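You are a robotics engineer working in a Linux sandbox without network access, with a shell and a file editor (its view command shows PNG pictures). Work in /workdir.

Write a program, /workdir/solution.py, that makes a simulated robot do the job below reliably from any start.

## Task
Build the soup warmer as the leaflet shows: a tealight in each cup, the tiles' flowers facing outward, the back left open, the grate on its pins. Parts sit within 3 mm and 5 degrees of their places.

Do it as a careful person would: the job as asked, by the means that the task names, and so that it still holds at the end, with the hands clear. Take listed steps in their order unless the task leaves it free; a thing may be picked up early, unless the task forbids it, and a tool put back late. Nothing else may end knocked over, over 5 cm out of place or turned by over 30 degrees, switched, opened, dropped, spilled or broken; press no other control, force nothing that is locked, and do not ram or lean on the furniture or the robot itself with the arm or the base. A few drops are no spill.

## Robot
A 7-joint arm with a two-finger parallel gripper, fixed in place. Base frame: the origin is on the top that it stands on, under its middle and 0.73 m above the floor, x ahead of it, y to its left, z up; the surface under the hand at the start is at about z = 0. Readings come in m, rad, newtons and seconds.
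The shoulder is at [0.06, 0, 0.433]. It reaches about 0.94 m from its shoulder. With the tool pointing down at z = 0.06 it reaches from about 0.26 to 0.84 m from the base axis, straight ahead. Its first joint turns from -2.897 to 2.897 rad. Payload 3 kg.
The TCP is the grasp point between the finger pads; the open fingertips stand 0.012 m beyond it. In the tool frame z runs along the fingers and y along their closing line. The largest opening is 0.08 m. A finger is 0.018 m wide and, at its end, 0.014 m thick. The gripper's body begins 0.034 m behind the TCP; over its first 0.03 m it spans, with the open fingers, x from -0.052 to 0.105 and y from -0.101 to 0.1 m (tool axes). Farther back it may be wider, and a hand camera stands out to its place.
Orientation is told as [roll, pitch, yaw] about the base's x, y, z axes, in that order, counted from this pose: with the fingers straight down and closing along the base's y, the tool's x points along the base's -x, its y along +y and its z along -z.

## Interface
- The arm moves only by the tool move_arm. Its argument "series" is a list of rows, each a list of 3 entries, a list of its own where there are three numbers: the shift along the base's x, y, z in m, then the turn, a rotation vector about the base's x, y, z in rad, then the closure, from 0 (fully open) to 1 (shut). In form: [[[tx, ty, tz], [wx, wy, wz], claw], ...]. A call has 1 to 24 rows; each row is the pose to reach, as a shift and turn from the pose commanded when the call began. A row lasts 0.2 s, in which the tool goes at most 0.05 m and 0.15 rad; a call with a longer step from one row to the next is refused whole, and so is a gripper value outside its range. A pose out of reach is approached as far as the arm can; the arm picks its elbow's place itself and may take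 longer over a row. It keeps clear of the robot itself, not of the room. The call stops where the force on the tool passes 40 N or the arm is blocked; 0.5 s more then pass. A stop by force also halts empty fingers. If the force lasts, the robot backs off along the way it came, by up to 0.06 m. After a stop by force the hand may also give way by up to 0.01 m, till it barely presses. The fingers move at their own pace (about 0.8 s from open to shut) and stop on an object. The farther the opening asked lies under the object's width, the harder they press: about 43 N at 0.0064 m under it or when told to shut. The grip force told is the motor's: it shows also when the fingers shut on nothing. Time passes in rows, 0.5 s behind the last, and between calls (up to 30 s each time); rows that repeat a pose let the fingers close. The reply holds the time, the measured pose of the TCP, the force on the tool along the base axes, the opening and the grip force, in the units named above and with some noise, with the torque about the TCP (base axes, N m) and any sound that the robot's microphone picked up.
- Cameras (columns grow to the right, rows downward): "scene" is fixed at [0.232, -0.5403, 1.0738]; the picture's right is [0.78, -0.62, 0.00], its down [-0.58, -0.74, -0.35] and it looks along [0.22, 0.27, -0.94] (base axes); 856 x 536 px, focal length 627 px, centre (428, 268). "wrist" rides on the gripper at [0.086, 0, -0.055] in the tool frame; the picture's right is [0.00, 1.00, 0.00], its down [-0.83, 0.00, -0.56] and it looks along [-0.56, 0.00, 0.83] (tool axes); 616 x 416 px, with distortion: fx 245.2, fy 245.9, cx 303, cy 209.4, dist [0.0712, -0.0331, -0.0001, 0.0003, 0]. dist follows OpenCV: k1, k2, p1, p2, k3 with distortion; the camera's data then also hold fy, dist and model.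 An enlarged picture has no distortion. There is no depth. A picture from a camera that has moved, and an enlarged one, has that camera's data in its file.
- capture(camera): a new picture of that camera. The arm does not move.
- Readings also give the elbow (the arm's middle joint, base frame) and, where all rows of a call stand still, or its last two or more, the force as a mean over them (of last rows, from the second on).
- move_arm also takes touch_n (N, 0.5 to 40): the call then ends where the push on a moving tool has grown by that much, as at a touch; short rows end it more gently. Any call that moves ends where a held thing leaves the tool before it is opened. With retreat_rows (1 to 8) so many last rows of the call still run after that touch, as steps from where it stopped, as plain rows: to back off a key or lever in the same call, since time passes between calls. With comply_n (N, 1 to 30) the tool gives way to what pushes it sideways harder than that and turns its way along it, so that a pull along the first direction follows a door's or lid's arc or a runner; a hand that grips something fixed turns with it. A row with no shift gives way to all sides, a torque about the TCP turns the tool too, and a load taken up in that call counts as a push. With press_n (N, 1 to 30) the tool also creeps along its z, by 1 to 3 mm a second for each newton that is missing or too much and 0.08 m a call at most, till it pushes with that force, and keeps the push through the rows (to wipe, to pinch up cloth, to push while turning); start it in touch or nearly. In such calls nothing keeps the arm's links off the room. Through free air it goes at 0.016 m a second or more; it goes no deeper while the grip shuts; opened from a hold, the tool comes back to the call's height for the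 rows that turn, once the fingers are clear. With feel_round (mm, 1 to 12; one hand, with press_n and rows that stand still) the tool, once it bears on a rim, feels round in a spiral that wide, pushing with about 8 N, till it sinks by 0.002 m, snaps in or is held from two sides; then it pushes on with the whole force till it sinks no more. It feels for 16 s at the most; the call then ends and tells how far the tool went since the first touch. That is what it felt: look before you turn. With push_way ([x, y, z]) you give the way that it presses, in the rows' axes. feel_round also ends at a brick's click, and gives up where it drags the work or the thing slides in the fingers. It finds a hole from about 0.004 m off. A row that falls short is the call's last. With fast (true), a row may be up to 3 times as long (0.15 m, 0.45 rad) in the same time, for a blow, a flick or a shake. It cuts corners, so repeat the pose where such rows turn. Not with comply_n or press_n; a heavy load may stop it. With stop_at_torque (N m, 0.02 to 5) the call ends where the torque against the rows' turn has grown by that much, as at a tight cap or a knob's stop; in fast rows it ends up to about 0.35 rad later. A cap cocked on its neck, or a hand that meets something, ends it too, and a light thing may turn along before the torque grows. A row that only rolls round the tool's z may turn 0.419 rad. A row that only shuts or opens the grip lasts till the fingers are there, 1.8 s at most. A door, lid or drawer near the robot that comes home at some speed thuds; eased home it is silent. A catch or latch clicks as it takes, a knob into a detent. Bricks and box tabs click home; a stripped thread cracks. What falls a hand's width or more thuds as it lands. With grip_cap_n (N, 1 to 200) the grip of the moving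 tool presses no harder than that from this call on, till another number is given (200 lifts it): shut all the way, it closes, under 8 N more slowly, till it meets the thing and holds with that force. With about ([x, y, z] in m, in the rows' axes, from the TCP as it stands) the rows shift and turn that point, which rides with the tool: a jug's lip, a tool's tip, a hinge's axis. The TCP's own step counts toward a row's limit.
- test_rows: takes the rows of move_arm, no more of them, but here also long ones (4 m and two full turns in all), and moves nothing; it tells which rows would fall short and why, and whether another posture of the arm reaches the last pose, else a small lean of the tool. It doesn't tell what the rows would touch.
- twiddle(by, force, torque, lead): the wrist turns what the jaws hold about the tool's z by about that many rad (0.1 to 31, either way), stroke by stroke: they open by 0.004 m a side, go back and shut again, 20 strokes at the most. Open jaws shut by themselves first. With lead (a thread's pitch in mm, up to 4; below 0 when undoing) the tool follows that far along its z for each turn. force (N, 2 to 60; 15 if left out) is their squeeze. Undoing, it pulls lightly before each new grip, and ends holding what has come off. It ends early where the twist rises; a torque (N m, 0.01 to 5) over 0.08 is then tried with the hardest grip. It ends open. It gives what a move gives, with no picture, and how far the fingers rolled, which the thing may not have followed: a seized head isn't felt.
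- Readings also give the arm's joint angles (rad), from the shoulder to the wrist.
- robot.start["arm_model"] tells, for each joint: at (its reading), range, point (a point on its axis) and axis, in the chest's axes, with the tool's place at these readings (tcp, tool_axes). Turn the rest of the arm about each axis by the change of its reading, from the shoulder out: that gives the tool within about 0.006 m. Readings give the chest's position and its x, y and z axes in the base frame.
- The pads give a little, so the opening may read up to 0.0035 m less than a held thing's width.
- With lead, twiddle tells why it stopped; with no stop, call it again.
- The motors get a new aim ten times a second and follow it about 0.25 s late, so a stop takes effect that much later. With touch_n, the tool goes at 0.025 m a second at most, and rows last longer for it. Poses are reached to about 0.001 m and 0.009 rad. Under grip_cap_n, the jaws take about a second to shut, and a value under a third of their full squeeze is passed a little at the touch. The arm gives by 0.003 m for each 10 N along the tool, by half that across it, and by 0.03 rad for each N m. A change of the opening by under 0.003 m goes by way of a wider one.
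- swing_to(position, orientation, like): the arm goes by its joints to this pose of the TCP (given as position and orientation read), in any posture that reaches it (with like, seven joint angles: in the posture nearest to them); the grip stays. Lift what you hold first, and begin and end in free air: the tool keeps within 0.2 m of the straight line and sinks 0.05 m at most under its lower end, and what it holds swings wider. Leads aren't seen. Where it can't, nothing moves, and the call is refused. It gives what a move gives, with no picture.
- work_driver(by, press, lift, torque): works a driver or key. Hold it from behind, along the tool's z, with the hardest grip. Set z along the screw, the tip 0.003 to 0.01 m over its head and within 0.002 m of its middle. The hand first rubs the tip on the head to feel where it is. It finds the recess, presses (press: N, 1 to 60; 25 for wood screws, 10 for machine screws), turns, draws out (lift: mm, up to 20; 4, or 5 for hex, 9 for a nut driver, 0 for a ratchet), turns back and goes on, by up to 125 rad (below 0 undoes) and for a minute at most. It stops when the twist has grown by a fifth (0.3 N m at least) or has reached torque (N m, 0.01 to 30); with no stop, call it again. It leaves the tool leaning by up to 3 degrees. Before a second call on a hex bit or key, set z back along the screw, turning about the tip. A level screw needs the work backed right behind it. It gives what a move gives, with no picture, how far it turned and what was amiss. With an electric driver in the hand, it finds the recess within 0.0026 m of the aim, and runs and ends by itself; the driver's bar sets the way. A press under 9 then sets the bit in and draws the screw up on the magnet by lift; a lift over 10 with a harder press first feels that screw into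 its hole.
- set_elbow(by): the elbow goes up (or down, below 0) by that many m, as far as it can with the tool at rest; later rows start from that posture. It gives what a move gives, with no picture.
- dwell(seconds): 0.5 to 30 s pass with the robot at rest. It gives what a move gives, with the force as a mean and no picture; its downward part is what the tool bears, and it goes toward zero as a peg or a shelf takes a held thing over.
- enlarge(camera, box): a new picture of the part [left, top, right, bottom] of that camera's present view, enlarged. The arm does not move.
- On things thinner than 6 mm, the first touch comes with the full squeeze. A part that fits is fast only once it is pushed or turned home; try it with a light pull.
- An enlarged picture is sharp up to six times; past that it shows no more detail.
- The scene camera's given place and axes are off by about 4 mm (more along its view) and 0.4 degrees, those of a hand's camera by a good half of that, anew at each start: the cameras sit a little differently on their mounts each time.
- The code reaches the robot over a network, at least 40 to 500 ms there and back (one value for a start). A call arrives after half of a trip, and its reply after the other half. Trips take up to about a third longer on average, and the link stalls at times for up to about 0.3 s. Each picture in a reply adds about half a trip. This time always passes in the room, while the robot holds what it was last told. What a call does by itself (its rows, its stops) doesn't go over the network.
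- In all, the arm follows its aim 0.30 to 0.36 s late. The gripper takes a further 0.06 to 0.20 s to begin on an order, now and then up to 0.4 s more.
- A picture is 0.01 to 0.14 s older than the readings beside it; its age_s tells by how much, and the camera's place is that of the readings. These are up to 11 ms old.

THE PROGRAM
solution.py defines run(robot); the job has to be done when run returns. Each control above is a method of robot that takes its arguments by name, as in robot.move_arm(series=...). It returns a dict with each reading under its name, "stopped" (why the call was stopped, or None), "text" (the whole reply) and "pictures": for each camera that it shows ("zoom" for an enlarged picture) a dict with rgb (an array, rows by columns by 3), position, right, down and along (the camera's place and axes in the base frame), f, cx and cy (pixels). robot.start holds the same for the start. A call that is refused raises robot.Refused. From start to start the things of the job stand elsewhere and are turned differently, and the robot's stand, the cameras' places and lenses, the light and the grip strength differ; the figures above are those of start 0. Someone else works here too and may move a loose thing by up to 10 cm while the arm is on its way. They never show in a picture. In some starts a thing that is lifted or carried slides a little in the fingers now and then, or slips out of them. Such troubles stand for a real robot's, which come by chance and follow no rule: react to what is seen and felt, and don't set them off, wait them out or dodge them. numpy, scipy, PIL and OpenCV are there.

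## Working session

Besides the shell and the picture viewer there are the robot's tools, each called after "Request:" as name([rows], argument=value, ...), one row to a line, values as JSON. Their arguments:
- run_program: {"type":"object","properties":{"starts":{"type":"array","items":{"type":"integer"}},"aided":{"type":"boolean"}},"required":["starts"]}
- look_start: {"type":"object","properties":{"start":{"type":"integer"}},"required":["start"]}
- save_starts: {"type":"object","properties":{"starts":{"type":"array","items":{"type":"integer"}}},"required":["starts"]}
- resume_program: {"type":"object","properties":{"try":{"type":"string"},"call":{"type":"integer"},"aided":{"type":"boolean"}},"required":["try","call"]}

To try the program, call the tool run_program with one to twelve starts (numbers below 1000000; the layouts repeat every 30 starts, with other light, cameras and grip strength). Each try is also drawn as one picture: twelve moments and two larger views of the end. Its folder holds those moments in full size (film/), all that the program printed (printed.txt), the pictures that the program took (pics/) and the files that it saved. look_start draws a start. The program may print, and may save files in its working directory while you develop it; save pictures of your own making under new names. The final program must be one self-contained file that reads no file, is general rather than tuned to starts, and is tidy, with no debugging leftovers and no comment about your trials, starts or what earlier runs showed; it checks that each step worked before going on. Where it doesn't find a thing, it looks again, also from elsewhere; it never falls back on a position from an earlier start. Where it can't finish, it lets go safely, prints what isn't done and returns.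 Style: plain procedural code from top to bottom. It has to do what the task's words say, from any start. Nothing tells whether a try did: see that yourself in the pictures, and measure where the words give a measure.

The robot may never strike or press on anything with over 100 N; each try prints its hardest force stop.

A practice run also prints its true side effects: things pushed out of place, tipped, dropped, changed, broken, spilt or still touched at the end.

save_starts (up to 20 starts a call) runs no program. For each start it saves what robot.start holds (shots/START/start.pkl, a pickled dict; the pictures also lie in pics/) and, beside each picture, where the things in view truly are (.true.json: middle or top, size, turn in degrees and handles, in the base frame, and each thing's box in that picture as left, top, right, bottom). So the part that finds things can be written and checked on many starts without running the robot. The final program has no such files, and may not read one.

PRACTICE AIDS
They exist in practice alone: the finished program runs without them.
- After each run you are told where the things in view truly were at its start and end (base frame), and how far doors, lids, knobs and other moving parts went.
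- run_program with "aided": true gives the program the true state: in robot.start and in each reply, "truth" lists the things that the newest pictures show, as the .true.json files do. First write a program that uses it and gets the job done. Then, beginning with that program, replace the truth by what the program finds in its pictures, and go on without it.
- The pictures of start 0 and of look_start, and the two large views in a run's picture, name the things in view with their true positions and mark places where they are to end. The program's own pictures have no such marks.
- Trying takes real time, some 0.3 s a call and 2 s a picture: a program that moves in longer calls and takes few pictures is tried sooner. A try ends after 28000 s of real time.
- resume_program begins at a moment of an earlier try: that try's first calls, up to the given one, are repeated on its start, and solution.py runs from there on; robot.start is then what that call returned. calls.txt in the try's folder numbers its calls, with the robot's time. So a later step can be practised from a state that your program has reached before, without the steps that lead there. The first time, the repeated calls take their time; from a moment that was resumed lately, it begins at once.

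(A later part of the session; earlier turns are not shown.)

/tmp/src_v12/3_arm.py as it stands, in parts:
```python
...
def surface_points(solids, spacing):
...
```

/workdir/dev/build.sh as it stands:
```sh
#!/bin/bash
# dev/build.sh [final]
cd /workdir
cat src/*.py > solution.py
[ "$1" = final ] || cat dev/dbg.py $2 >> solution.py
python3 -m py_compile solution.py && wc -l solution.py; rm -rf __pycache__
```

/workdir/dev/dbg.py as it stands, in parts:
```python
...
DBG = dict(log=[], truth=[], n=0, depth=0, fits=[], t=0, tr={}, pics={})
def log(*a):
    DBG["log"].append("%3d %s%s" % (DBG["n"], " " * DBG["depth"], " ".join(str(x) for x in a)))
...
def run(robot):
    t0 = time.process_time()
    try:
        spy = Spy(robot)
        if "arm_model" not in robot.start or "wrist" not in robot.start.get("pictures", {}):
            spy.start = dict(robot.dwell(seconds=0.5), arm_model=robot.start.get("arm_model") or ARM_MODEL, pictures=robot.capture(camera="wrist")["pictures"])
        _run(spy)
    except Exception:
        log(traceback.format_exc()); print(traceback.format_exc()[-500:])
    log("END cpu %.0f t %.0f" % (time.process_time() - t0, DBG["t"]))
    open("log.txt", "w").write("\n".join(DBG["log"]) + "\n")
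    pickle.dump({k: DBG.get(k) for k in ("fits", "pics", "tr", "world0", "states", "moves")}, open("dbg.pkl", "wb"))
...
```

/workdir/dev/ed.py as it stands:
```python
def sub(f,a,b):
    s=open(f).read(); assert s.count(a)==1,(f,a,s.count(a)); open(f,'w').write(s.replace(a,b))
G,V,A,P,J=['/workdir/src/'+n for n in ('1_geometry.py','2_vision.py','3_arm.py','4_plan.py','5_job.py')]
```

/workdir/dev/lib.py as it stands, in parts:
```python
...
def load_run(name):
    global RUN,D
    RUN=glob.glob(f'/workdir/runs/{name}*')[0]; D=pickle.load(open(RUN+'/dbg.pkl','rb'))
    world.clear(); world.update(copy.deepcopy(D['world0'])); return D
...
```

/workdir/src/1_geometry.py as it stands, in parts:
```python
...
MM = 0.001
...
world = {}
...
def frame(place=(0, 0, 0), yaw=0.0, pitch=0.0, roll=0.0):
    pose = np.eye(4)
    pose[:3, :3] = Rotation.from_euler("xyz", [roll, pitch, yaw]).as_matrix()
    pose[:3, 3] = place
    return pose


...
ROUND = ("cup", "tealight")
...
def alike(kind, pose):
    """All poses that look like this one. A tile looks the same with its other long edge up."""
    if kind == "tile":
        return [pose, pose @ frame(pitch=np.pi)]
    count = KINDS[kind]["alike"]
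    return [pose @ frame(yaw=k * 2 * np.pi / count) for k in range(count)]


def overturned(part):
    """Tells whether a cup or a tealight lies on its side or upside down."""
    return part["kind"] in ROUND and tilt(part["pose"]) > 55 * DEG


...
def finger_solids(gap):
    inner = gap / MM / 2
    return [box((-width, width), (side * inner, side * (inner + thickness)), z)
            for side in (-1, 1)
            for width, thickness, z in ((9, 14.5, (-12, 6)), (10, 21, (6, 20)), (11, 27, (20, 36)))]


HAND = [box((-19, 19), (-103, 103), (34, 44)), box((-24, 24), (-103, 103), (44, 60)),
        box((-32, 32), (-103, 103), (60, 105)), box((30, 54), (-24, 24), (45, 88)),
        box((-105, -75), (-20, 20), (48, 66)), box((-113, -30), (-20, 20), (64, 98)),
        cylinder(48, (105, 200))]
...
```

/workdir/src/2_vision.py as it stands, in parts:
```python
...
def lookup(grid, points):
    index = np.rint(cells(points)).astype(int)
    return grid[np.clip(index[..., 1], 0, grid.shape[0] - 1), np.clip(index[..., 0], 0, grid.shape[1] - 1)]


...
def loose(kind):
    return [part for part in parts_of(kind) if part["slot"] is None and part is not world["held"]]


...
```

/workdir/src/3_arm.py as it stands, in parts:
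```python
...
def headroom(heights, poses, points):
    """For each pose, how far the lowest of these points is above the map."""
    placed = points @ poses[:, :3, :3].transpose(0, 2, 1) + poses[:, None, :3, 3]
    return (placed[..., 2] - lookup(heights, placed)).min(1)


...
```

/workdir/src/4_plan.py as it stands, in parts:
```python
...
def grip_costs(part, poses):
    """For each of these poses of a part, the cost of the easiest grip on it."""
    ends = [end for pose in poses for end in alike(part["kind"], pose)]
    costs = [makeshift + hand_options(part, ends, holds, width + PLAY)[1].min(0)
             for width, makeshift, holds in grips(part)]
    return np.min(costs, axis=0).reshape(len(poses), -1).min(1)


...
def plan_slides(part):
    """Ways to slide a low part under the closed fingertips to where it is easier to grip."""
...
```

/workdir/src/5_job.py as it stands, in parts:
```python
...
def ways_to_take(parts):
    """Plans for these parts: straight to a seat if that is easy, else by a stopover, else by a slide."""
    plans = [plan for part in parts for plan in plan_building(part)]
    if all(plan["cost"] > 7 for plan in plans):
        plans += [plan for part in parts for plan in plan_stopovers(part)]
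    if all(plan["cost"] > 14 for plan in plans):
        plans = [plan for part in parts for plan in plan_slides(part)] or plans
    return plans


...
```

Request:
run_program(starts=[240,241,243,249], aided=true)

```text
start 240: the program did not end by itself; ended at 248 s after 101 calls; force stops 0; side effects: none; picture: runs/030_start240/film.png
truly, at the start (base frame, m): warmer base middle [0.477, -0.13, 0.011], turned -45.0 degrees; candle cup middle [0.602, -0.354, 0.017], turned -176.0 degrees; tealight middle [0.612, -0.265, 0.016], turned -45.0 degrees; candle cup middle [0.633, -0.51, 0.009], turned 130.0 degrees; tealight middle [0.708, -0.355, 0.016], turned 165.0 degrees; grooved post middle [0.469, -0.279, 0.01], turned -172.0 degrees; grooved post middle [0.559, -0.451, 0.037], turned -88.0 degrees; grooved post middle [0.228, -0.088, 0.037], turned 88.0 degrees; grooved post middle [0.29, -0.13, 0.037], turned -95.0 degrees; flowered tile middle [0.711, -0.285, 0.033], turned -45.0 degrees; flowered tile middle [0.744, -0.253, 0.033], turned -45.0 degrees; flowered tile middle [0.776, -0.22, 0.033], turned -45.0 degrees; pot grate middle [0.336, 0.103, 0.021], turned -45.0 degrees; parts board middle [0.686, -0.311, 0.011], turned -45.0 degrees
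truly, at the end (base frame, m): warmer base middle [0.477, -0.13, 0.011], turned -45.0 degrees; candle cup middle [0.458, -0.111, 0.026], turned -131.0 degrees; tealight middle [0.612, -0.265, 0.016], turned -45.0 degrees; candle cup middle [0.497, -0.15, 0.026], turned 90.0 degrees; tealight middle [0.708, -0.355, 0.016], turned 165.0 degrees; grooved post middle [0.469, -0.279, 0.01], turned -172.0 degrees; grooved post middle [0.559, -0.451, 0.037], turned -88.0 degrees; grooved post middle [0.228, -0.088, 0.037], turned 88.0 degrees; grooved post middle [0.29, -0.13, 0.037], turned -95.0 degrees; flowered tile middle [0.711, -0.285, 0.033], turned -45.0 degrees; flowered tile middle [0.744, -0.253, 0.033], turned -45.0 degrees; flowered tile middle [0.776, -0.22, 0.033], turned -45.0 degrees; pot grate middle [0.336, 0.103, 0.021], turned -45.0 degrees; parts board middle [0.686, -0.311, 0.011], turned -45.0 degrees; parts board middle [0.298, 0.078, 0.011], turned -45.0 degrees; leaflet middle [0.518, 0.222, 0.133], turned -45.0 degrees

start 241: the program did not end by itself; ended at 42 s after 23 calls; force stops 0; side effects: none; picture: runs/030_start241/film.png
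truly, at the start (base frame, m): warmer base middle [0.552, -0.127, 0.011], turned -45.0 degrees; candle cup middle [0.478, -0.406, 0.009], turned -40.0 degrees; tealight middle [0.674, -0.256, 0.016], turned -46.0 degrees; candle cup middle [0.614, -0.496, 0.009], turned 23.0 degrees; tealight middle [0.755, -0.323, 0.016], turned -10.0 degrees; grooved post middle [0.52, -0.289, 0.01], turned 82.0 degrees; grooved post middle [0.603, -0.354, 0.045], turned 81.0 degrees; grooved post middle [0.384, -0.04, 0.045], turned 41.0 degrees; grooved post middle [0.441, -0.179, 0.037], turned 143.0 degrees; flowered tile middle [0.773, -0.279, 0.033], turned -46.0 degrees; flowered tile middle [0.806, -0.247, 0.033], turned -46.0 degrees; flowered tile middle [0.84, -0.215, 0.033], turned -46.0 degrees; pot grate middle [0.407, 0.103, 0.021], turned -45.0 degrees; leaflet middle [0.615, 0.193, 0.133], turned -45.0 degrees; parts board middle [0.368, 0.078, 0.011], turned -45.0 degrees
truly, at the end (base frame, m): warmer base middle [0.552, -0.127, 0.011], turned -45.0 degrees; candle cup middle [0.478, -0.406, 0.009], turned -40.0 degrees; tealight middle [0.674, -0.256, 0.016], turned -46.0 degrees; candle cup middle [0.614, -0.496, 0.009], turned 23.0 degrees; tealight middle [0.755, -0.323, 0.016], turned -10.0 degrees; grooved post middle [0.52, -0.289, 0.01], turned 82.0 degrees; grooved post middle [0.603, -0.354, 0.045], turned 81.0 degrees; grooved post middle [0.384, -0.04, 0.045], turned 41.0 degrees; grooved post middle [0.441, -0.179, 0.037], turned 143.0 degrees; flowered tile middle [0.773, -0.279, 0.033], turned -46.0 degrees; flowered tile middle [0.806, -0.247, 0.033], turned -46.0 degrees; flowered tile middle [0.84, -0.215, 0.033], turned -46.0 degrees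; pot grate middle [0.407, 0.103, 0.021], turned -45.0 degrees; parts board middle [0.747, -0.303, 0.011], turned -46.0 degrees; leaflet middle [0.615, 0.193, 0.133], turned -45.0 degrees; parts board middle [0.368, 0.078, 0.011], turned -45.0 degrees

start 243: the program did not end by itself; ended at 49 s after 23 calls; force stops 0; side effects: none; picture: runs/030_start243/film.png
truly, at the start (base frame, m): warmer base middle [0.41, 0.014, 0.011], turned -45.0 degrees; candle cup middle [0.4, -0.172, 0.013], turned -57.0 degrees; tealight middle [0.475, -0.143, 0.016], turned -8.0 degrees; candle cup middle [0.432, -0.252, 0.009], turned 112.0 degrees; tealight middle [0.584, -0.23, 0.016], turned -173.0 degrees; grooved post middle [0.587, -0.336, 0.045], turned 27.0 degrees; grooved post middle [0.73, -0.261, 0.037], turned -156.0 degrees; grooved post middle [0.255, 0.078, 0.045], turned 152.0 degrees; grooved post middle [0.315, -0.106, 0.037], turned 97.0 degrees; flowered tile middle [0.641, -0.144, 0.033], turned -45.0 degrees; flowered tile middle [0.673, -0.111, 0.033], turned -45.0 degrees; flowered tile middle [0.706, -0.079, 0.033], turned -45.0 degrees; pot grate middle [0.282, 0.23, 0.021], turned -45.0 degrees; leaflet middle [0.461, 0.348, 0.133], turned -45.0 degrees; parts board middle [0.243, 0.206, 0.011], turned -45.0 degrees
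truly, at the end (base frame, m): warmer base middle [0.41, 0.014, 0.011], turned -45.0 degrees; candle cup middle [0.4, -0.172, 0.013], turned -57.0 degrees; tealight middle [0.475, -0.143, 0.016], turned -8.0 degrees; candle cup middle [0.432, -0.252, 0.009], turned 112.0 degrees; tealight middle [0.584, -0.23, 0.016], turned -173.0 degrees; grooved post middle [0.587, -0.336, 0.045], turned 27.0 degrees; grooved post middle [0.73, -0.261, 0.037], turned -156.0 degrees; grooved post middle [0.255, 0.078, 0.045], turned 152.0 degrees; grooved post middle [0.315, -0.106, 0.037], turned 97.0 degrees; flowered tile middle [0.641, -0.144, 0.033], turned -45.0 degrees; flowered tile middle [0.673, -0.111, 0.033], turned -45.0 degrees; flowered tile middle [0.706, -0.079, 0.033], turned -45.0 degrees; pot grate middle [0.282, 0.23, 0.021], turned -45.0 degrees; parts board middle [0.615, -0.169, 0.011], turned -45.0 degrees; parts board middle [0.243, 0.206, 0.011], turned -45.0 degrees; leaflet middle [0.461, 0.348, 0.133], turned -45.0 degrees

start 249: the program did not end by itself; ended at 44 s after 23 calls; force stops 0; side effects: none; picture: runs/030_start249/film.png
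truly, at the start (base frame, m): warmer base middle [0.445, -0.021, 0.011], turned -45.0 degrees; candle cup middle [0.35, -0.263, 0.009], turned 66.0 degrees; tealight middle [0.576, -0.159, 0.016], turned -45.0 degrees; candle cup middle [0.524, -0.329, 0.009], turned -114.0 degrees; tealight middle [0.593, -0.247, 0.016], turned 82.0 degrees; grooved post middle [0.434, -0.223, 0.037], turned -17.0 degrees; grooved post middle [0.81, -0.043, 0.037], turned 99.0 degrees; grooved post middle [0.245, -0.075, 0.037], turned 124.0 degrees; grooved post middle [0.27, 0.068, 0.045], turned -124.0 degrees; flowered tile middle [0.676, -0.179, 0.033], turned -45.0 degrees; flowered tile middle [0.709, -0.147, 0.033], turned -45.0 degrees; flowered tile middle [0.741, -0.114, 0.033], turned -45.0 degrees; pot grate middle [0.3, 0.209, 0.021], turned -45.0 degrees
truly, at the end (base frame, m): warmer base middle [0.445, -0.021, 0.011], turned -45.0 degrees; candle cup middle [0.35, -0.263, 0.009], turned 66.0 degrees; tealight middle [0.576, -0.159, 0.016], turned -45.0 degrees; candle cup middle [0.524, -0.329, 0.009], turned -114.0 degrees; tealight middle [0.593, -0.247, 0.016], turned 82.0 degrees; grooved post middle [0.434, -0.223, 0.037], turned -17.0 degrees; grooved post middle [0.81, -0.043, 0.037], turned 99.0 degrees; grooved post middle [0.245, -0.075, 0.037], turned 124.0 degrees; grooved post middle [0.27, 0.068, 0.045], turned -124.0 degrees; flowered tile middle [0.676, -0.179, 0.033], turned -45.0 degrees; flowered tile middle [0.709, -0.147, 0.033], turned -45.0 degrees; flowered tile middle [0.741, -0.114, 0.033], turned -45.0 degrees; pot grate middle [0.3, 0.209, 0.021], turned -45.0 degrees; parts board middle [0.651, -0.205, 0.011], turned -45.0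 degrees; leaflet middle [0.489, 0.317, 0.133], turned -45.0 degrees; parts board middle [0.262, 0.184, 0.011], turned -45.0 degrees
```

```bash
cd /workdir; for r in runs/030_*; do echo "== $r"; ls $r; cat $r/printed.txt | tail -20; tail -3 $r/calls.txt | cut -c1-200; done; nproc; free -g; uptime; df -h /workdir /tmp | cat
```

```text
== runs/030_start240
calls.txt
film
film.png
pics
printed.txt
solution.py
99 245.0 s move_arm
100 247.7 s move_arm
101 247.8 s enlarge
== runs/030_start241
calls.txt
film
film.png
pics
printed.txt
solution.py
21 37.5 s enlarge
22 41.7 s swing_to
23 41.9 s enlarge
== runs/030_start243
calls.txt
film
film.png
pics
printed.txt
solution.py
21 43.0 s enlarge
22 48.1 s swing_to
23 48.7 s enlarge
== runs/030_start249
calls.txt
film
film.png
pics
printed.txt
solution.py
21 40.0 s enlarge
22 43.6 s swing_to
23 43.9 s enlarge
2
               total        used        free      shared  buff/cache   available
Mem:               3           0           3           0           0           3
Swap:              0           0           0
 14:47:38 up  2:39,  0 users,  load average: 0.27, 1.16, 1.59
Filesystem      Size  Used Avail Use% Mounted on
/dev/vda        252G  5.5G   76G   7% /
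/dev/vda        252G  5.5G   76G   7% /
```

```bash
cd /workdir && (dmesg 2>/dev/null | tail -20); cat /sys/fs/cgroup/memory.events 2>/dev/null; cat /sys/fs/cgroup/memory.peak 2>/dev/null; ps aux --sort=-rss | head -8; ls dev; cat dev/lib.py | head -60
```

```text
USER       PID %CPU %MEM    VSZ   RSS TTY      STAT START   TIME COMMAND
root         1  0.9  0.3  66436 13564 ?        S<Ll 12:07   1:31 /process_api --firecracker-init --addr 0.0.0.0:2024 --max-ws-buffer-size 32768 --block-local-connections --log-vsock-port 5002 --control-vsock-port 5001 --listen-vsock-port 2024 --tcp-readiness-only --auth-required
agent     4950  0.0  0.1   7112  4228 ?        R    14:47   0:00 ps aux --sort=-rss
agent     1110  0.0  0.0   5848  3316 ?        Ss   12:08   0:00 bash /dev/fd/3
agent     4951  0.0  0.0   7696  3224 ?        S    14:47   0:00 head -8
agent     4942  0.0  0.0   5848  3052 ?        S    14:47   0:00 bash /dev/fd/3
agent     4943  0.0  0.0   5588  2628 ?        S    14:47   0:00 bash /dev/fd/3
base0.py
brief.sh
build.sh
col.py
dbg.py
drop.py
e1.py
e2.py
e3.py
e4.py
ed.py
faces.py
flip.py
holds.py
ins.py
k18.npy
k18b.npy
lib.py
m18.pkl
meas.py
meas2.py
meas3.py
mont.py
refit.py
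t1.py
t10.py
t11.py
t12.py
t13.py
t14.py
t15.py
t16.py
t17.py
t18.py
t19.py
t2.py
t20.py
t21.py
t22.py
t23.py
t24.py
t25.py
t26.py
t3.py
t30.py
t4.py
t5.py
t6.py
t7.py
t8.py
t9.py
tfind.py
tplan.py
tsurvey.py
tworld.py
import pickle,glob,sys,time,json,os
for f in sorted(glob.glob('/workdir/src/*.py')): exec(compile(open(f).read(),f,'exec'))
np.set_printoptions(precision=1,suppress=True,linewidth=200)
def load_survey(n):
    d=glob.glob(f'/workdir/runs/00[78]_start{n}')[0]
    D=pickle.load(open(d+'/D.pkl','rb'))
    T=list({tuple(x['centre']):x for _,_,t in D for x in t}.values())
    world.clear(); world.update(mount=np.eye(4),gap=0.08,held=None,hold=None,parts=[],lost=[],tall=np.zeros(MAP_POINTS.shape[:2],np.float32))
    views=[]; st=pickle.load(open(f'/workdir/shots/{n}/start.pkl','rb')); note(st); learn_arm(st); learn_lens(st['pictures']['wrist'])
    for c,(p,R),_ in D:
        H=np.eye(4); H[:3,:3]=R@np.diag([-1,1,-1]); H[:3,3]=p; world['hand']=H; views.append(make_view(c)); views[-1]['rgb']=rgb_of(views[-1])
    return views,T
def rgb_of(v): return (np.clip(cv2.cvtColor(v['lab'],cv2.COLOR_Lab2RGB),0,1)*255).astype(np.uint8)
COL=dict(wood=(90,70,40),blue=(0,0,255),slate=(0,200,200),white=(255,255,255),black=(0,120,0),copper=(255,80,0),gold=(255,255,0),pink=(255,0,255))
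def classes(v):
    im=np.zeros(v['lab'].shape,np.uint8)
    for k,c in COL.items(): im[shows(v,k)]=c
    return im
def save(ims,cols,name='/workdir/v/a.png',scale=1):
    ims=[cv2.resize(i,None,fx=scale,fy=scale,interpolation=cv2.INTER_AREA if scale<1 else cv2.INTER_CUBIC) for i in ims]
    h=max(i.shape[0] for i in ims); w=max(i.shape[1] for i in ims)
    M=np.zeros((-(-len(ims)//cols)*h,cols*w,3),np.uint8)
    for k,i in enumerate(ims): M[k//cols*h:k//cols*h+i.shape[0],k%cols*w:k%cols*w+i.shape[1]]=i
    cv2.imwrite(name,M[...,::-1])
def truth_pose(t):
    return frame(t['centre'],yaw=t['yaw']*DEG)
def draw_part(im,part,pose,v,col=(0,255,0),sc=1):
    pts,tan,o=visible_edges(part,pose,v)
    if len(pts):
        for u,oo in zip(project(v,apply(pose,pts)),o):
            cv2.circle(im,tuple(np.round((u+.5)*sc*16-8).astype(int)),10,col if oo else (255,0,255),-1,cv2.LINE_AA,4)
def crop(v,part,poses,r=0.06,size=300):
    c=project(v,poses[0][:3,3]); h=r*pixels_per_metre(v,poses[0][:3,3]); sc=size/(2*h)
    M=np.array([[sc,0,size/2-sc*c[0]],[0,sc,size/2-sc*c[1]]]); im=cv2.warpAffine(rgb_of(v),M,(size,size),flags=cv2.INTER_CUBIC)
    for pose,col in zip(poses,[(0,255,0),(255,0,0),(0,0,255)]):
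        pts,tan,o=visible_edges(part,pose,v)
        if len(pts):
            for u,oo in zip(project(v,apply(pose,pts)),o):
                cv2.circle(im,tuple(np.round(((u-c)*sc+size/2)*16).astype(int)),16 if oo else 6,col,-1,cv2.LINE_AA,4)
    return im
import copy
def load_run(name):
    global RUN,D
    RUN=glob.glob(f'/workdir/runs/{name}*')[0]; D=pickle.load(open(RUN+'/dbg.pkl','rb'))
    world.clear(); world.update(copy.deepcopy(D['world0'])); return D
def get_view(n,tall=False):
    f=sorted([g for g in glob.glob(f'{RUN}/pics/*.png') if '/000_' not in g],key=lambda g:int(g.split('/')[-1].split('_')[0]))[sorted(D['pics']).index(n)]; meta=D['pics'][n]
    world['gap']=meta['gap']; keep=world['held']
    world['held']=meta['held'] and dict(kind=meta['held'][0],pose=meta['held'][1])
    v=make_view(dict(meta,rgb=cv2.imread(f)[...,::-1].copy())); world['held']=keep; v['n']=n
    return cover_tall_things(v) if tall else v
def get_fit(k):
    F=D['fits'][k]; world['mount']=F['mount']; world['parts']=[dict(kind=a,pose=b,slot=None) for a,b in F['others']]
    return dict(kind=F['kind'],pose=F['pose'],slot=None),[get_view(n) for n in F['views']],F
def overlay(v,part,poses):
    im=rgb_of(v).copy()
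    for p,c in zip(poses,[(0,255,0),(255,0,0),(0,0,255)]): draw_part(im,part,p,v,c)
    return im
def truth_of(n,kind,near):
    ts=[t for t in D['tr'][n] or [] if kind in t['name']]
```

```bash
cd /workdir && cat > /tmp/mem.py <<'E'
exec(open('/workdir/dev/lib.py').read())
import resource, tracemalloc
D=load_run('027_start241')
world['chance']=np.random.default_rng(0)
def rss(): return resource.getrusage(resource.RUSAGE_SELF).ru_maxrss/1024
print('rss',rss(), len(surface_points(HAND,14*MM)), len(surface_points(finger_solids(.05),7*MM)))
tracemalloc.start()
for kind in ('cup','tealight','post','tile','grate'):
    tracemalloc.reset_peak(); t=time.process_time(); pl=ways_to_take(loose(kind)); print(kind,len(pl),time.process_time()-t,rss(),tracemalloc.get_traced_memory()[1]/1e6)
p=loose('cup')[0]; p['pose']=p['pose']@frame(pitch=np.pi)
tracemalloc.reset_peak(); t=time.process_time(); pl=ways_to_take([p]); print('flip',len(pl),time.process_time()-t,rss(),tracemalloc.get_traced_memory()[1]/1e6)
E
python3 /tmp/mem.py; grep -h END runs/029_*/log.txt; ls -la runs/030_start241/pics | head -5; ls -la --time-style=full-iso runs/030_*/calls.txt
```

```text
303 END cpu 120 t 658
230 END cpu 70 t 462
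187 END cpu 56 t 332
276 END cpu 88 t 525
236 END cpu 65 t 454
250 END cpu 74 t 550
262 END cpu 74 t 513
246 END cpu 79 t 510
269 END cpu 93 t 554
248 END cpu 77 t 492
274 END cpu 94 t 653
280 END cpu 105 t 597
total 4432
drwxr-xr-x 2 agent agent   4096 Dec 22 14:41 .
drwxr-xr-x 4 agent agent   4096 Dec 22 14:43 ..
-rw-r--r-- 1 agent agent    198 Jan  1  1970 000_scene.json
-rw-r--r-- 1 agent agent 576296 Jan  1  1970 000_scene.png
-rw-r--r-- 1 agent agent 1938 1970-01-01 00:00:00.000000000 +0000 runs/030_start240/calls.txt
-rw-r--r-- 1 agent agent  412 1970-01-01 00:00:00.000000000 +0000 runs/030_start241/calls.txt
-rw-r--r-- 1 agent agent  412 1970-01-01 00:00:00.000000000 +0000 runs/030_start243/calls.txt
-rw-r--r-- 1 agent agent  412 1970-01-01 00:00:00.000000000 +0000 runs/030_start249/calls.txtbash:  4970 Killed                     python3 /tmp/mem.py
```

```bash
cd /workdir && (ulimit -v 3000000; python3 -u /tmp/mem.py 2>&1 | tail -25)
```

```text
                                                        ~~~~~~~~~~~~^^^^^
  File "/workdir/src/5_job.py", line 138, in ways_to_take
    plans = [plan for part in parts for plan in plan_slides(part)] or plans
                                                ~~~~~~~~~~~^^^^^^
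  File "/workdir/src/4_plan.py", line 173, in plan_slides
    onward = grip_costs(part, ends)
  File "/workdir/src/4_plan.py", line 139, in grip_costs
    costs = [makeshift + hand_options(part, ends, holds, width + PLAY)[1].min(0)
                         ~~~~~~~~~~~~^^^^^^^^^^^^^^^^^^^^^^^^^^^^^^^^^
  File "/workdir/src/4_plan.py", line 62, in hand_options
    return hands, pose_costs(height_map(part), hands.reshape(-1, 4, 4), gap).reshape(hands.shape[:2])
                  ~~~~~~~~~~^^^^^^^^^^^^^^^^^^^^^^^^^^^^^^^^^^^^^^^^^^^^^^^^
  File "/workdir/src/3_arm.py", line 196, in pose_costs
    cost = crowding(heights, poses, gap) + 2 * tilt(poses) ** 2
           ~~~~~~~~^^^^^^^^^^^^^^^^^^^^^
  File "/workdir/src/3_arm.py", line 188, in crowding
    under_fingers = headroom(cv2.dilate(heights, disc(margin * MM)), poses[live], fingers) / MM
                    ~~~~~~~~^^^^^^^^^^^^^^^^^^^^^^^^^^^^^^^^^^^^^^^^^^^^^^^^^^^^^^^^^^^^^^
  File "/workdir/src/3_arm.py", line 179, in headroom
    return (placed[..., 2] - lookup(heights, placed)).min(1)
                             ~~~~~~^^^^^^^^^^^^^^^^^
  File "/workdir/src/2_vision.py", line 116, in lookup
    return grid[np.clip(index[..., 1], 0, grid.shape[0] - 1), np.clip(index[..., 0], 0, grid.shape[1] - 1)]
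           ~~~~^^^^^^^^^^^^^^^^^^^^^^^^^^^^^^^^^^^^^^^^^^^^^^^^^^^^^^^^^^^^^^^^^^^^^^^^^^^^^^^^^^^^^^^^^^^^
numpy._core._exceptions._ArrayMemoryError: Unable to allocate 169. MiB for an array with shape (115200, 384) and data type float32
```

```bash
cd /workdir && python3 - <<'E'
exec(open('/workdir/dev/ed.py').read())
sub(A, '''    placed = points @ poses[:, :3, :3].transpose(0, 2, 1) + poses[:, None, :3, 3]
    return (placed[..., 2] - lookup(heights, placed)).min(1)
''', '''    rooms = []
    for batch in np.array_split(poses, len(poses) // 40 + 1):
        placed = points @ batch[:, :3, :3].transpose(0, 2, 1) + batch[:, None, :3, 3]
        rooms.append((placed[..., 2] - lookup(heights, placed)).min(1))
    return np.concatenate(rooms)
''')
sub(P, '''    ends = [end for pose in poses for end in alike(part["kind"], pose)]
    costs = [makeshift''', '''    step = 3 if part["kind"] in ROUND else 1
    ends = [end for pose in poses for end in alike(part["kind"], pose)[::step]]
    costs = [makeshift''')
sub(J, '''    if all(plan["cost"] > 14 for plan in plans):
''', '''    if all(plan["cost"] > 14 and not overturned(plan["part"]) for plan in plans):
''')
sub('/workdir/dev/dbg.py', '''    log("END cpu %.0f t %.0f" % (time.process_time() - t0, DBG["t"]))''', '''    import resource
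    log("END cpu %.0f t %.0f rss %.0f" % (time.process_time() - t0, DBG["t"], resource.getrusage(resource.RUSAGE_SELF).ru_maxrss / 1024))''')
E
cat >> /tmp/mem.py <<'E'
tracemalloc.reset_peak(); t=time.process_time(); pl=plan_slides(p); print('flip slides',len(pl),time.process_time()-t,rss(),tracemalloc.get_traced_memory()[1]/1e6)
p['pose']=p['pose']@frame(pitch=np.pi)
tracemalloc.reset_peak(); t=time.process_time(); pl=plan_slides(p); print('cup slides',len(pl),time.process_time()-t,rss(),tracemalloc.get_traced_memory()[1]/1e6)
for p in loose('post')+loose('tile')[:1]+loose('grate'):
    tracemalloc.reset_peak(); t=time.process_time(); pl=plan_slides(p); print(p['kind'],'slides',len(pl),time.process_time()-t,rss(),tracemalloc.get_traced_memory()[1]/1e6)
E
(ulimit -v 3000000; python3 -u /tmp/mem.py 2>&1 | tail -25)
```

```text
rss 107.9453125 1136 364
cup 4 4.470771545000001 128.0078125 17.154689
tealight 4 4.753498042 128.0078125 17.384603
post 8 7.502569783 128.0078125 17.25477
tile 12 5.24507887 128.0078125 17.110054
grate 2 0.9006724130000023 128.0078125 16.863993
flip 5 15.645413072 164.63671875 48.263978
flip slides 0 21.98198265 216.91796875 97.160687
cup slides 0 11.023521508000002 216.91796875 56.315146
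post slides 0 4.268029443000003 216.91796875 33.114036
post slides 0 0.6667293929999971 216.91796875 33.115182
post slides 0 0.422915696000004 216.91796875 33.115181
post slides 0 0.83469620999999 216.91796875 33.115296
tile slides 0 0.39131558200000427 216.91796875 29.657863
grate slides 0 5.584946869000007 216.91796875 87.397162
```

```bash
cd /workdir && dev/build.sh debug /tmp/x.py
```

```text
1978 solution.py
```

Request:
run_program(starts=[240,241,243,249], aided=true)

```text
start 240: the program ran to its end; ended at 208 s after 103 calls; force stops 0; side effects: none; picture: runs/031_start240/film.png
truly, at the start (base frame, m): warmer base middle [0.477, -0.13, 0.011], turned -45.0 degrees; candle cup middle [0.602, -0.354, 0.017], turned -176.0 degrees; tealight middle [0.612, -0.265, 0.016], turned -45.0 degrees; candle cup middle [0.633, -0.51, 0.009], turned 130.0 degrees; tealight middle [0.708, -0.355, 0.016], turned 165.0 degrees; grooved post middle [0.469, -0.279, 0.01], turned -172.0 degrees; grooved post middle [0.559, -0.451, 0.037], turned -88.0 degrees; grooved post middle [0.228, -0.088, 0.037], turned 88.0 degrees; grooved post middle [0.29, -0.13, 0.037], turned -95.0 degrees; flowered tile middle [0.711, -0.285, 0.033], turned -45.0 degrees; flowered tile middle [0.744, -0.253, 0.033], turned -45.0 degrees; flowered tile middle [0.776, -0.22, 0.033], turned -45.0 degrees; pot grate middle [0.336, 0.103, 0.021], turned -45.0 degrees; parts board middle [0.686, -0.311, 0.011], turned -45.0 degrees
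truly, at the end (base frame, m): warmer base middle [0.477, -0.13, 0.011], turned -45.0 degrees; candle cup middle [0.374, -0.386, 0.022], turned 91.0 degrees; tealight middle [0.612, -0.265, 0.016], turned -45.0 degrees; candle cup middle [0.497, -0.15, 0.026], turned 153.0 degrees; tealight middle [0.708, -0.355, 0.016], turned 165.0 degrees; grooved post middle [0.469, -0.279, 0.01], turned -172.0 degrees; grooved post middle [0.559, -0.451, 0.037], turned -88.0 degrees; grooved post middle [0.228, -0.088, 0.037], turned 88.0 degrees; grooved post middle [0.29, -0.13, 0.037], turned -95.0 degrees; flowered tile middle [0.711, -0.285, 0.033], turned -45.0 degrees; flowered tile middle [0.744, -0.253, 0.033], turned -45.0 degrees; flowered tile middle [0.776, -0.22, 0.033], turned -45.0 degrees; pot grate middle [0.336, 0.103, 0.021], turned -45.0 degrees; leaflet middle [0.518, 0.222, 0.133], turned -45.0 degrees
Not done: 1 of 2 cups are not in place.
Not done: 2 of 2 tealights are not in place.
Not done: 4 of 4 posts are not in place.
Not done: 3 of 3 tiles are not in place.
Not done: 1 of 1 grates are not in place.

start 241: the program ran to its end; ended at 348 s after 159 calls; force stops 0; side effects: none; picture: runs/031_start241/film.png
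truly, at the start (base frame, m): warmer base middle [0.552, -0.127, 0.011], turned -45.0 degrees; candle cup middle [0.478, -0.406, 0.009], turned -40.0 degrees; tealight middle [0.674, -0.256, 0.016], turned -46.0 degrees; candle cup middle [0.614, -0.496, 0.009], turned 23.0 degrees; tealight middle [0.755, -0.323, 0.016], turned -10.0 degrees; grooved post middle [0.52, -0.289, 0.01], turned 82.0 degrees; grooved post middle [0.603, -0.354, 0.045], turned 81.0 degrees; grooved post middle [0.384, -0.04, 0.045], turned 41.0 degrees; grooved post middle [0.441, -0.179, 0.037], turned 143.0 degrees; flowered tile middle [0.773, -0.279, 0.033], turned -46.0 degrees; flowered tile middle [0.806, -0.247, 0.033], turned -46.0 degrees; flowered tile middle [0.84, -0.215, 0.033], turned -46.0 degrees; pot grate middle [0.407, 0.103, 0.021], turned -45.0 degrees; leaflet middle [0.615, 0.193, 0.133], turned -45.0 degrees; parts board middle [0.368, 0.078, 0.011], turned -45.0 degrees
truly, at the end (base frame, m): warmer base middle [0.552, -0.127, 0.011], turned -45.0 degrees; candle cup middle [0.532, -0.107, 0.026], turned -88.0 degrees; tealight middle [0.573, -0.147, 0.035], turned 9.0 degrees; candle cup middle [0.572, -0.147, 0.026], turned 49.0 degrees; tealight middle [0.532, -0.108, 0.035], turned 4.0 degrees; grooved post middle [0.52, -0.289, 0.01], turned 82.0 degrees; grooved post middle [0.603, -0.354, 0.045], turned 81.0 degrees; grooved post middle [0.384, -0.04, 0.045], turned 41.0 degrees; grooved post middle [0.441, -0.179, 0.037], turned 143.0 degrees; flowered tile middle [0.773, -0.279, 0.033], turned -46.0 degrees; flowered tile middle [0.806, -0.247, 0.033], turned -46.0 degrees; flowered tile middle [0.84, -0.215, 0.033], turned -46.0 degrees;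 pot grate middle [0.407, 0.103, 0.021], turned -45.0 degrees; parts board middle [0.747, -0.303, 0.011], turned -46.0 degrees; leaflet middle [0.615, 0.193, 0.133], turned -45.0 degrees; parts board middle [0.368, 0.078, 0.011], turned -45.0 degrees
Not done: 4 of 4 posts are not in place.
Not done: 3 of 3 tiles are not in place.
Not done: 1 of 1 grates are not in place.

start 243: the program ran to its end; ended at 566 s after 218 calls; force stops 0; side effects: none; picture: runs/031_start243/film.png
truly, at the start (base frame, m): warmer base middle [0.41, 0.014, 0.011], turned -45.0 degrees; candle cup middle [0.4, -0.172, 0.013], turned -57.0 degrees; tealight middle [0.475, -0.143, 0.016], turned -8.0 degrees; candle cup middle [0.432, -0.252, 0.009], turned 112.0 degrees; tealight middle [0.584, -0.23, 0.016], turned -173.0 degrees; grooved post middle [0.587, -0.336, 0.045], turned 27.0 degrees; grooved post middle [0.73, -0.261, 0.037], turned -156.0 degrees; grooved post middle [0.255, 0.078, 0.045], turned 152.0 degrees; grooved post middle [0.315, -0.106, 0.037], turned 97.0 degrees; flowered tile middle [0.641, -0.144, 0.033], turned -45.0 degrees; flowered tile middle [0.673, -0.111, 0.033], turned -45.0 degrees; flowered tile middle [0.706, -0.079, 0.033], turned -45.0 degrees; pot grate middle [0.282, 0.23, 0.021], turned -45.0 degrees; leaflet middle [0.461, 0.348, 0.133], turned -45.0 degrees; parts board middle [0.243, 0.206, 0.011], turned -45.0 degrees
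truly, at the end (base frame, m): warmer base middle [0.41, 0.014, 0.011], turned -45.0 degrees; candle cup middle [0.43, -0.006, 0.026], turned -143.0 degrees; tealight middle [0.415, -0.352, 0.019], turned 1.0 degrees; candle cup middle [0.391, 0.034, 0.026], turned -174.0 degrees; tealight middle [0.43, -0.006, 0.035], turned -149.0 degrees; grooved post middle [0.587, -0.336, 0.045], turned 27.0 degrees; grooved post middle [0.73, -0.261, 0.037], turned -156.0 degrees; grooved post middle [0.255, 0.078, 0.045], turned 152.0 degrees; grooved post middle [0.315, -0.106, 0.037], turned 97.0 degrees; flowered tile middle [0.641, -0.144, 0.033], turned -45.0 degrees; flowered tile middle [0.673, -0.111, 0.033], turned -45.0 degrees; flowered tile middle [0.706, -0.079, 0.033], turned -45.0 degrees; pot grate middle [0.282, 0.23, 0.021], turned -45.0 degrees; leaflet middle [0.461, 0.348, 0.133], turned -45.0 degrees
Not done: 1 of 2 tealights are not in place.
Not done: 4 of 4 posts are not in place.
Not done: 3 of 3 tiles are not in place.
Not done: 1 of 1 grates are not in place.

start 249: the program ran to its end; ended at 372 s after 167 calls; force stops 0; side effects: none; picture: runs/031_start249/film.png
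truly, at the start (base frame, m): warmer base middle [0.445, -0.021, 0.011], turned -45.0 degrees; candle cup middle [0.35, -0.263, 0.009], turned 66.0 degrees; tealight middle [0.576, -0.159, 0.016], turned -45.0 degrees; candle cup middle [0.524, -0.329, 0.009], turned -114.0 degrees; tealight middle [0.593, -0.247, 0.016], turned 82.0 degrees; grooved post middle [0.434, -0.223, 0.037], turned -17.0 degrees; grooved post middle [0.81, -0.043, 0.037], turned 99.0 degrees; grooved post middle [0.245, -0.075, 0.037], turned 124.0 degrees; grooved post middle [0.27, 0.068, 0.045], turned -124.0 degrees; flowered tile middle [0.676, -0.179, 0.033], turned -45.0 degrees; flowered tile middle [0.709, -0.147, 0.033], turned -45.0 degrees; flowered tile middle [0.741, -0.114, 0.033], turned -45.0 degrees; pot grate middle [0.3, 0.209, 0.021], turned -45.0 degrees
truly, at the end (base frame, m): warmer base middle [0.445, -0.021, 0.011], turned -45.0 degrees; candle cup middle [0.425, -0.001, 0.026], turned 66.0 degrees; tealight middle [0.372, -0.336, 0.008], turned -109.0 degrees; candle cup middle [0.465, -0.041, 0.026], turned -88.0 degrees; tealight middle [0.466, -0.041, 0.035], turned 95.0 degrees; grooved post middle [0.434, -0.223, 0.037], turned -17.0 degrees; grooved post middle [0.81, -0.043, 0.037], turned 99.0 degrees; grooved post middle [0.245, -0.075, 0.037], turned 124.0 degrees; grooved post middle [0.27, 0.068, 0.045], turned -124.0 degrees; flowered tile middle [0.676, -0.179, 0.033], turned -45.0 degrees; flowered tile middle [0.709, -0.147, 0.033], turned -45.0 degrees; flowered tile middle [0.741, -0.114, 0.033], turned -45.0 degrees; pot grate middle [0.3, 0.209, 0.021], turned -45.0 degrees; leaflet middle [0.489, 0.317, 0.133], turned -45.0 degrees
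Not done: 1 of 2 tealights are not in place.
Not done: 4 of 4 posts are not in place.
Not done: 3 of 3 tiles are not in place.
Not done: 1 of 1 grates are not in place.
```

```bash
cd /workdir; cat dev/brief.sh; for s in 240 249; do echo "=== $s"; grep -v -E 'fit#|lower f|MOVE' runs/031_start$s/log.txt | cut -c1-190 | tail -n +3 | head -70; done
```

```text
#!/bin/bash
# brief log: dev/brief.sh RUN [from] [to] [width]
grep -v -E '^ *[0-9]+ +(TEST|fit#[0-9]+ [a-z]+ (0\.[7-9][0-9]|1\.00) |lower f6 left -?[01]\.|lower f12 left [0-3]\.|SEAT [a-z]+ [0-3]|PICK_UP True|SIGHT|HOLD#[0-9]+ [a-z]+ True (0\.[89]|1\.00)|parts 13)' runs/$1*/log.txt | awk -v a=${2:-0} -v b=${3:-9999} '$1>=a && $1<=b' | sed -E 's/ t[0-9]+ \[.*\]$//; s/ T \[[^]]*\]//; s/ +/ /g' | cut -c1-${4:-200}
=== 240
 28  LOCATE tile 1.33 (743.9 -253.4 33.1 y-45.0 t0.3) E(-0.1 -0.4 0.1 y0 t0)
 28  DISCOVER tile [26, 28] ['(718.5 -289.5 37.5 y-44.9 t19.0)E(7.5 -4.5 4.5 y0 t0)'] doubts []
 28 mount [1.99 -0.11 0.67 | -0.2 -0.0 0.0]
 28 parts 13 baE(0.3 -0.4 0.0 y0 t0) grE(0.6 -0.1 -1.1 y0 t0) poE(0.0 -1.1 0.0 y-44 t90) poE(0.2 -0.6 -0.5 y2 t0) poE(-0.4 -0.1 -0.5 y1 t0) poE(0.3 -0.8 -0.5 y0 t0) cuE(1.0 -1.8 0.2 y0 t0) c
 28 FAKE cup 2
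 28 CHOOSE cup cost 40.3 part (603.0 -355.0 17.0 y23.7 t179.9) hand (600.3 -357.2 25.9 y38.7 t30.0) -> (384.1 -388.8 28.4 y-5.8 t50.0) SPOT t55 [-0.44  1.    0.08  1.18  0.06  0.99 -1.82]
 32   ENDS cup kept (601.6 -354.9 18.9 y23.7 t179.9) E(-0.4 -0.9 1.9 y0 t0)
 34 PICK_UP True gap 43.5
 34 SET_DOWN
 39  HOLD#41 cup True 0.92 [ 0.7  -0.23  0.65] [-0.04 -5.36 -0.01] E(2.6 -1.1 1.2 y0 t80)
 41 CHOOSE cup cost 20.2 part (634.0 -511.8 9.2 y-7.6 t0.5) hand (633.4 -512.0 19.6 y7.4 t5.8) -> (496.6 -150.4 36.9 y30.3 t6.0)  t93 [-0.56  0.99 -0.19  1.54 -0.26  1.53 -0.68]
 47   ENDS cup kept (632.9 -510.6 9.0 y-7.6 t0.1) E(-0.1 -0.6 0.0 y0 t0)
 49 PICK_UP True gap 43.6
 54 HOLD#45 cup True 0.94 [ 0.19 -0.26 -0.16] [ 0.03  0.2  -0.01] E(0.6 0.4 0.2 y0 t0)
 56  HOLD#46 cup True 1.00 [ 0.04 -0.05 -0.01] [ 0.07 -0.01 -0.01] E(0.1 -0.7 0.4 y0 t0)
 59 SEAT cup 1
 59 CHOOSE cup None t132 [-0.54  0.5   0.17  2.51 -0.02  0.07 -0.9 ]
 59 SURVEY
 74 CHOOSE cup None t156 [ 0.36  0.1   0.01  1.95 -0.23  1.31 -0.74]
 74 SURVEY
 88 CHOOSE cup None t178 [0.31 0.1  0.07 1.94 0.22 1.31 0.75]
 88 SURVEY
102 CHOOSE cup None t201 [ 0.58  0.1   0.02  1.94  0.    1.3  -0.01]
103 END cpu 59 t 208 rss 381
=== 249
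 23 parts 13 baE(1.0 0.3 0.0 y0 t0) grE(1.1 -0.0 -0.7 y-0 t0) poE(1.0 0.9 -0.5 y-1 t0) poE(0.9 0.1 -0.5 y-1 t0) poE(0.2 0.3 -0.4 y-0 t0) poE(0.5 0.4 -0.3 y-1 t0) cuE(2.3 -0.1 0.1 y0 t0) cuE(
 23 FAKE cup 1
 23 CHOOSE cup cost 40.3 part (351.5 -263.8 9.0 y-7.3 t179.9) hand (348.8 -265.9 17.9 y37.7 t30.1) -> (390.1 -358.4 28.4 y-3.0 t50.0) SPOT t41 [-0.15  0.24  0.07  2.54  0.01  0.48 -3.  ]
 28   ENDS cup kept (350.4 -262.8 10.4 y-7.3 t179.9) E(0.4 0.2 1.4 y0 t0)
 30 PICK_UP True gap 44.2
 30 SET_DOWN
 35  HOLD#18 cup True 0.97 [ 10.07   0.06 -13.88] [-0.   24.97  0.05] E(-3.0 4.6 -16.6 y0 t80)
 39  HOLD#19 cup True 0.94 [0.02 0.03 0.12] [0.01 0.43 0.01] E(4.5 4.5 -15.9 y0 t56)
 42 FORGET
 42 LOSE cup (402.0 -378.4 122.2 y-0.0 t0.0)
 42  LOOK_AROUND [ 401.99 -378.35]
 48 DISCOVER cup [45, 48] ['(364.9 -354.0 7.5 y19.0 t4.8)E(0.9 -0.0 -1.5 y0 t0)'] doubts []
 48 CHOOSE cup cost 20.0 part (526.3 -329.1 9.1 y4.1 t0.2) hand (526.3 -329.1 18.6 y34.1 t0.2) -> (465.8 -40.5 36.0 y60.1 t0.0)  t122 [-0.79  0.34 -0.05  2.35 -0.07  0.53 -0.56]
 54   ENDS cup kept (525.4 -327.7 9.1 y4.1 t0.2) E(1.4 1.3 0.1 y0 t0)
 56 PICK_UP True gap 43.6
 61 HOLD#38 cup True 1.00 [ 0.    0.44 -0.18] [0.01 0.04 0.  ] E(1.1 1.2 0.1 y0 t0)
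 63  HOLD#39 cup True 1.00 [-0.21  0.11  0.17] [-0.15  0.11  0.  ] E(1.0 0.4 0.2 y0 t1)
 66 SEAT cup 1
 66 CHOOSE cup cost 20.0 part (364.9 -354.0 7.5 y19.0 t4.8) hand (364.1 -354.0 17.0 y-101.0 t4.8) -> (426.1 -1.0 36.0 y-45.0 t0.0)  t155 [-0.13  0.42  0.02  2.63 -0.05  0.08 -1.11]
 71   ENDS cup kept (364.1 -354.2 9.0 y18.9 t0.0) E(0.1 -0.2 0.0 y0 t0)
 73 PICK_UP True gap 44.4
 78 HOLD#44 cup True 0.97 [ 1.18  0.47 -0.05] [ 0.1   0.04 -0.01] E(1.2 0.1 -0.3 y0 t0)
 80  HOLD#45 cup True 0.97 [-0.19  0.05  0.15] [-0.03  0.1   0.  ] E(0.9 -0.4 0.1 y0 t0)
 83 SEAT cup 0
 83 FAKE tealight 2
 83 CHOOSE tealight cost 40.3 part (577.2 -158.6 16.1 y-3.0 t179.8) hand (573.5 -161.9 24.9 y-138.0 t45.1) -> (413.5 -365.6 30.0 y134.0 t35.0) SPOT t187 [ 0.    0.39  0.    2.76  0.04 -0.01 
 90   ENDS tealight flipped (576.6 -158.5 16.7 y-3.0 t179.9) E(0.6 0.5 0.7 y0 t0)
 92 PICK_UP True gap 36.7
 92 SET_DOWN
 97  HOLD#49 tealight True 0.72 [1.3  0.51 1.42] [ 0.12 -8.04  0.01] E(1.3 0.1 0.9 y0 t80)
101  HOLD#50 tealight True 0.92 [-0.44  0.1  -0.49] [ 0.02  7.8  -0.01] E(0.3 -0.5 0.9 y0 t72)
105  HOLD#51 tealight True 0.76 [-1.98  0.02  3.87] [-0.01 19.97 -0.  ] E(3.2 -3.3 2.2 y0 t80)
107 CHOOSE tealight cost 20.0 part (594.5 -246.5 16.0 y2.4 t0.1) hand (594.5 -246.5 27.0 y62.4 t0.1) -> (465.9 -40.7 49.5 y75.1 t0.0)  t248 [-0.92  0.98  0.08  1.43  0.02  1.7  -3.37]
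112   ENDS tealight kept (593.8 -246.5 16.6 y2.4 t0.1) E(0.8 0.5 0.6 y0 t0)
114 PICK_UP True gap 36.7
119 HOLD#55 tealight True 0.93 [ 0.77  0.38 -0.28] [0.08 0.68 0.  ] E(1.1 0.2 -0.1 y0 t0)
121  HOLD#56 tealight True 0.98 [-0.15  0.07  0.12] [-0.05  0.05  0.  ] E(0.5 0.9 0.2 y0 t0)
124 SEAT tealight 1
124 CHOOSE tealight None t287 [-0.17  0.39  0.05  2.64 -0.04  0.11 -1.4 ]
124 SURVEY
138 CHOOSE tealight None t312 [ 0.37  0.1   0.01  1.94 -0.23  1.31 -0.74]
138 SURVEY
152 CHOOSE tealight None t339 [0.32 0.11 0.06 1.94 0.22 1.31 0.75]
152 SURVEY
166 CHOOSE tealight None t365 [ 0.58  0.1   0.02  1.93 -0.    1.31 -0.  ]
167 END cpu 75 t 371 rss 335
```

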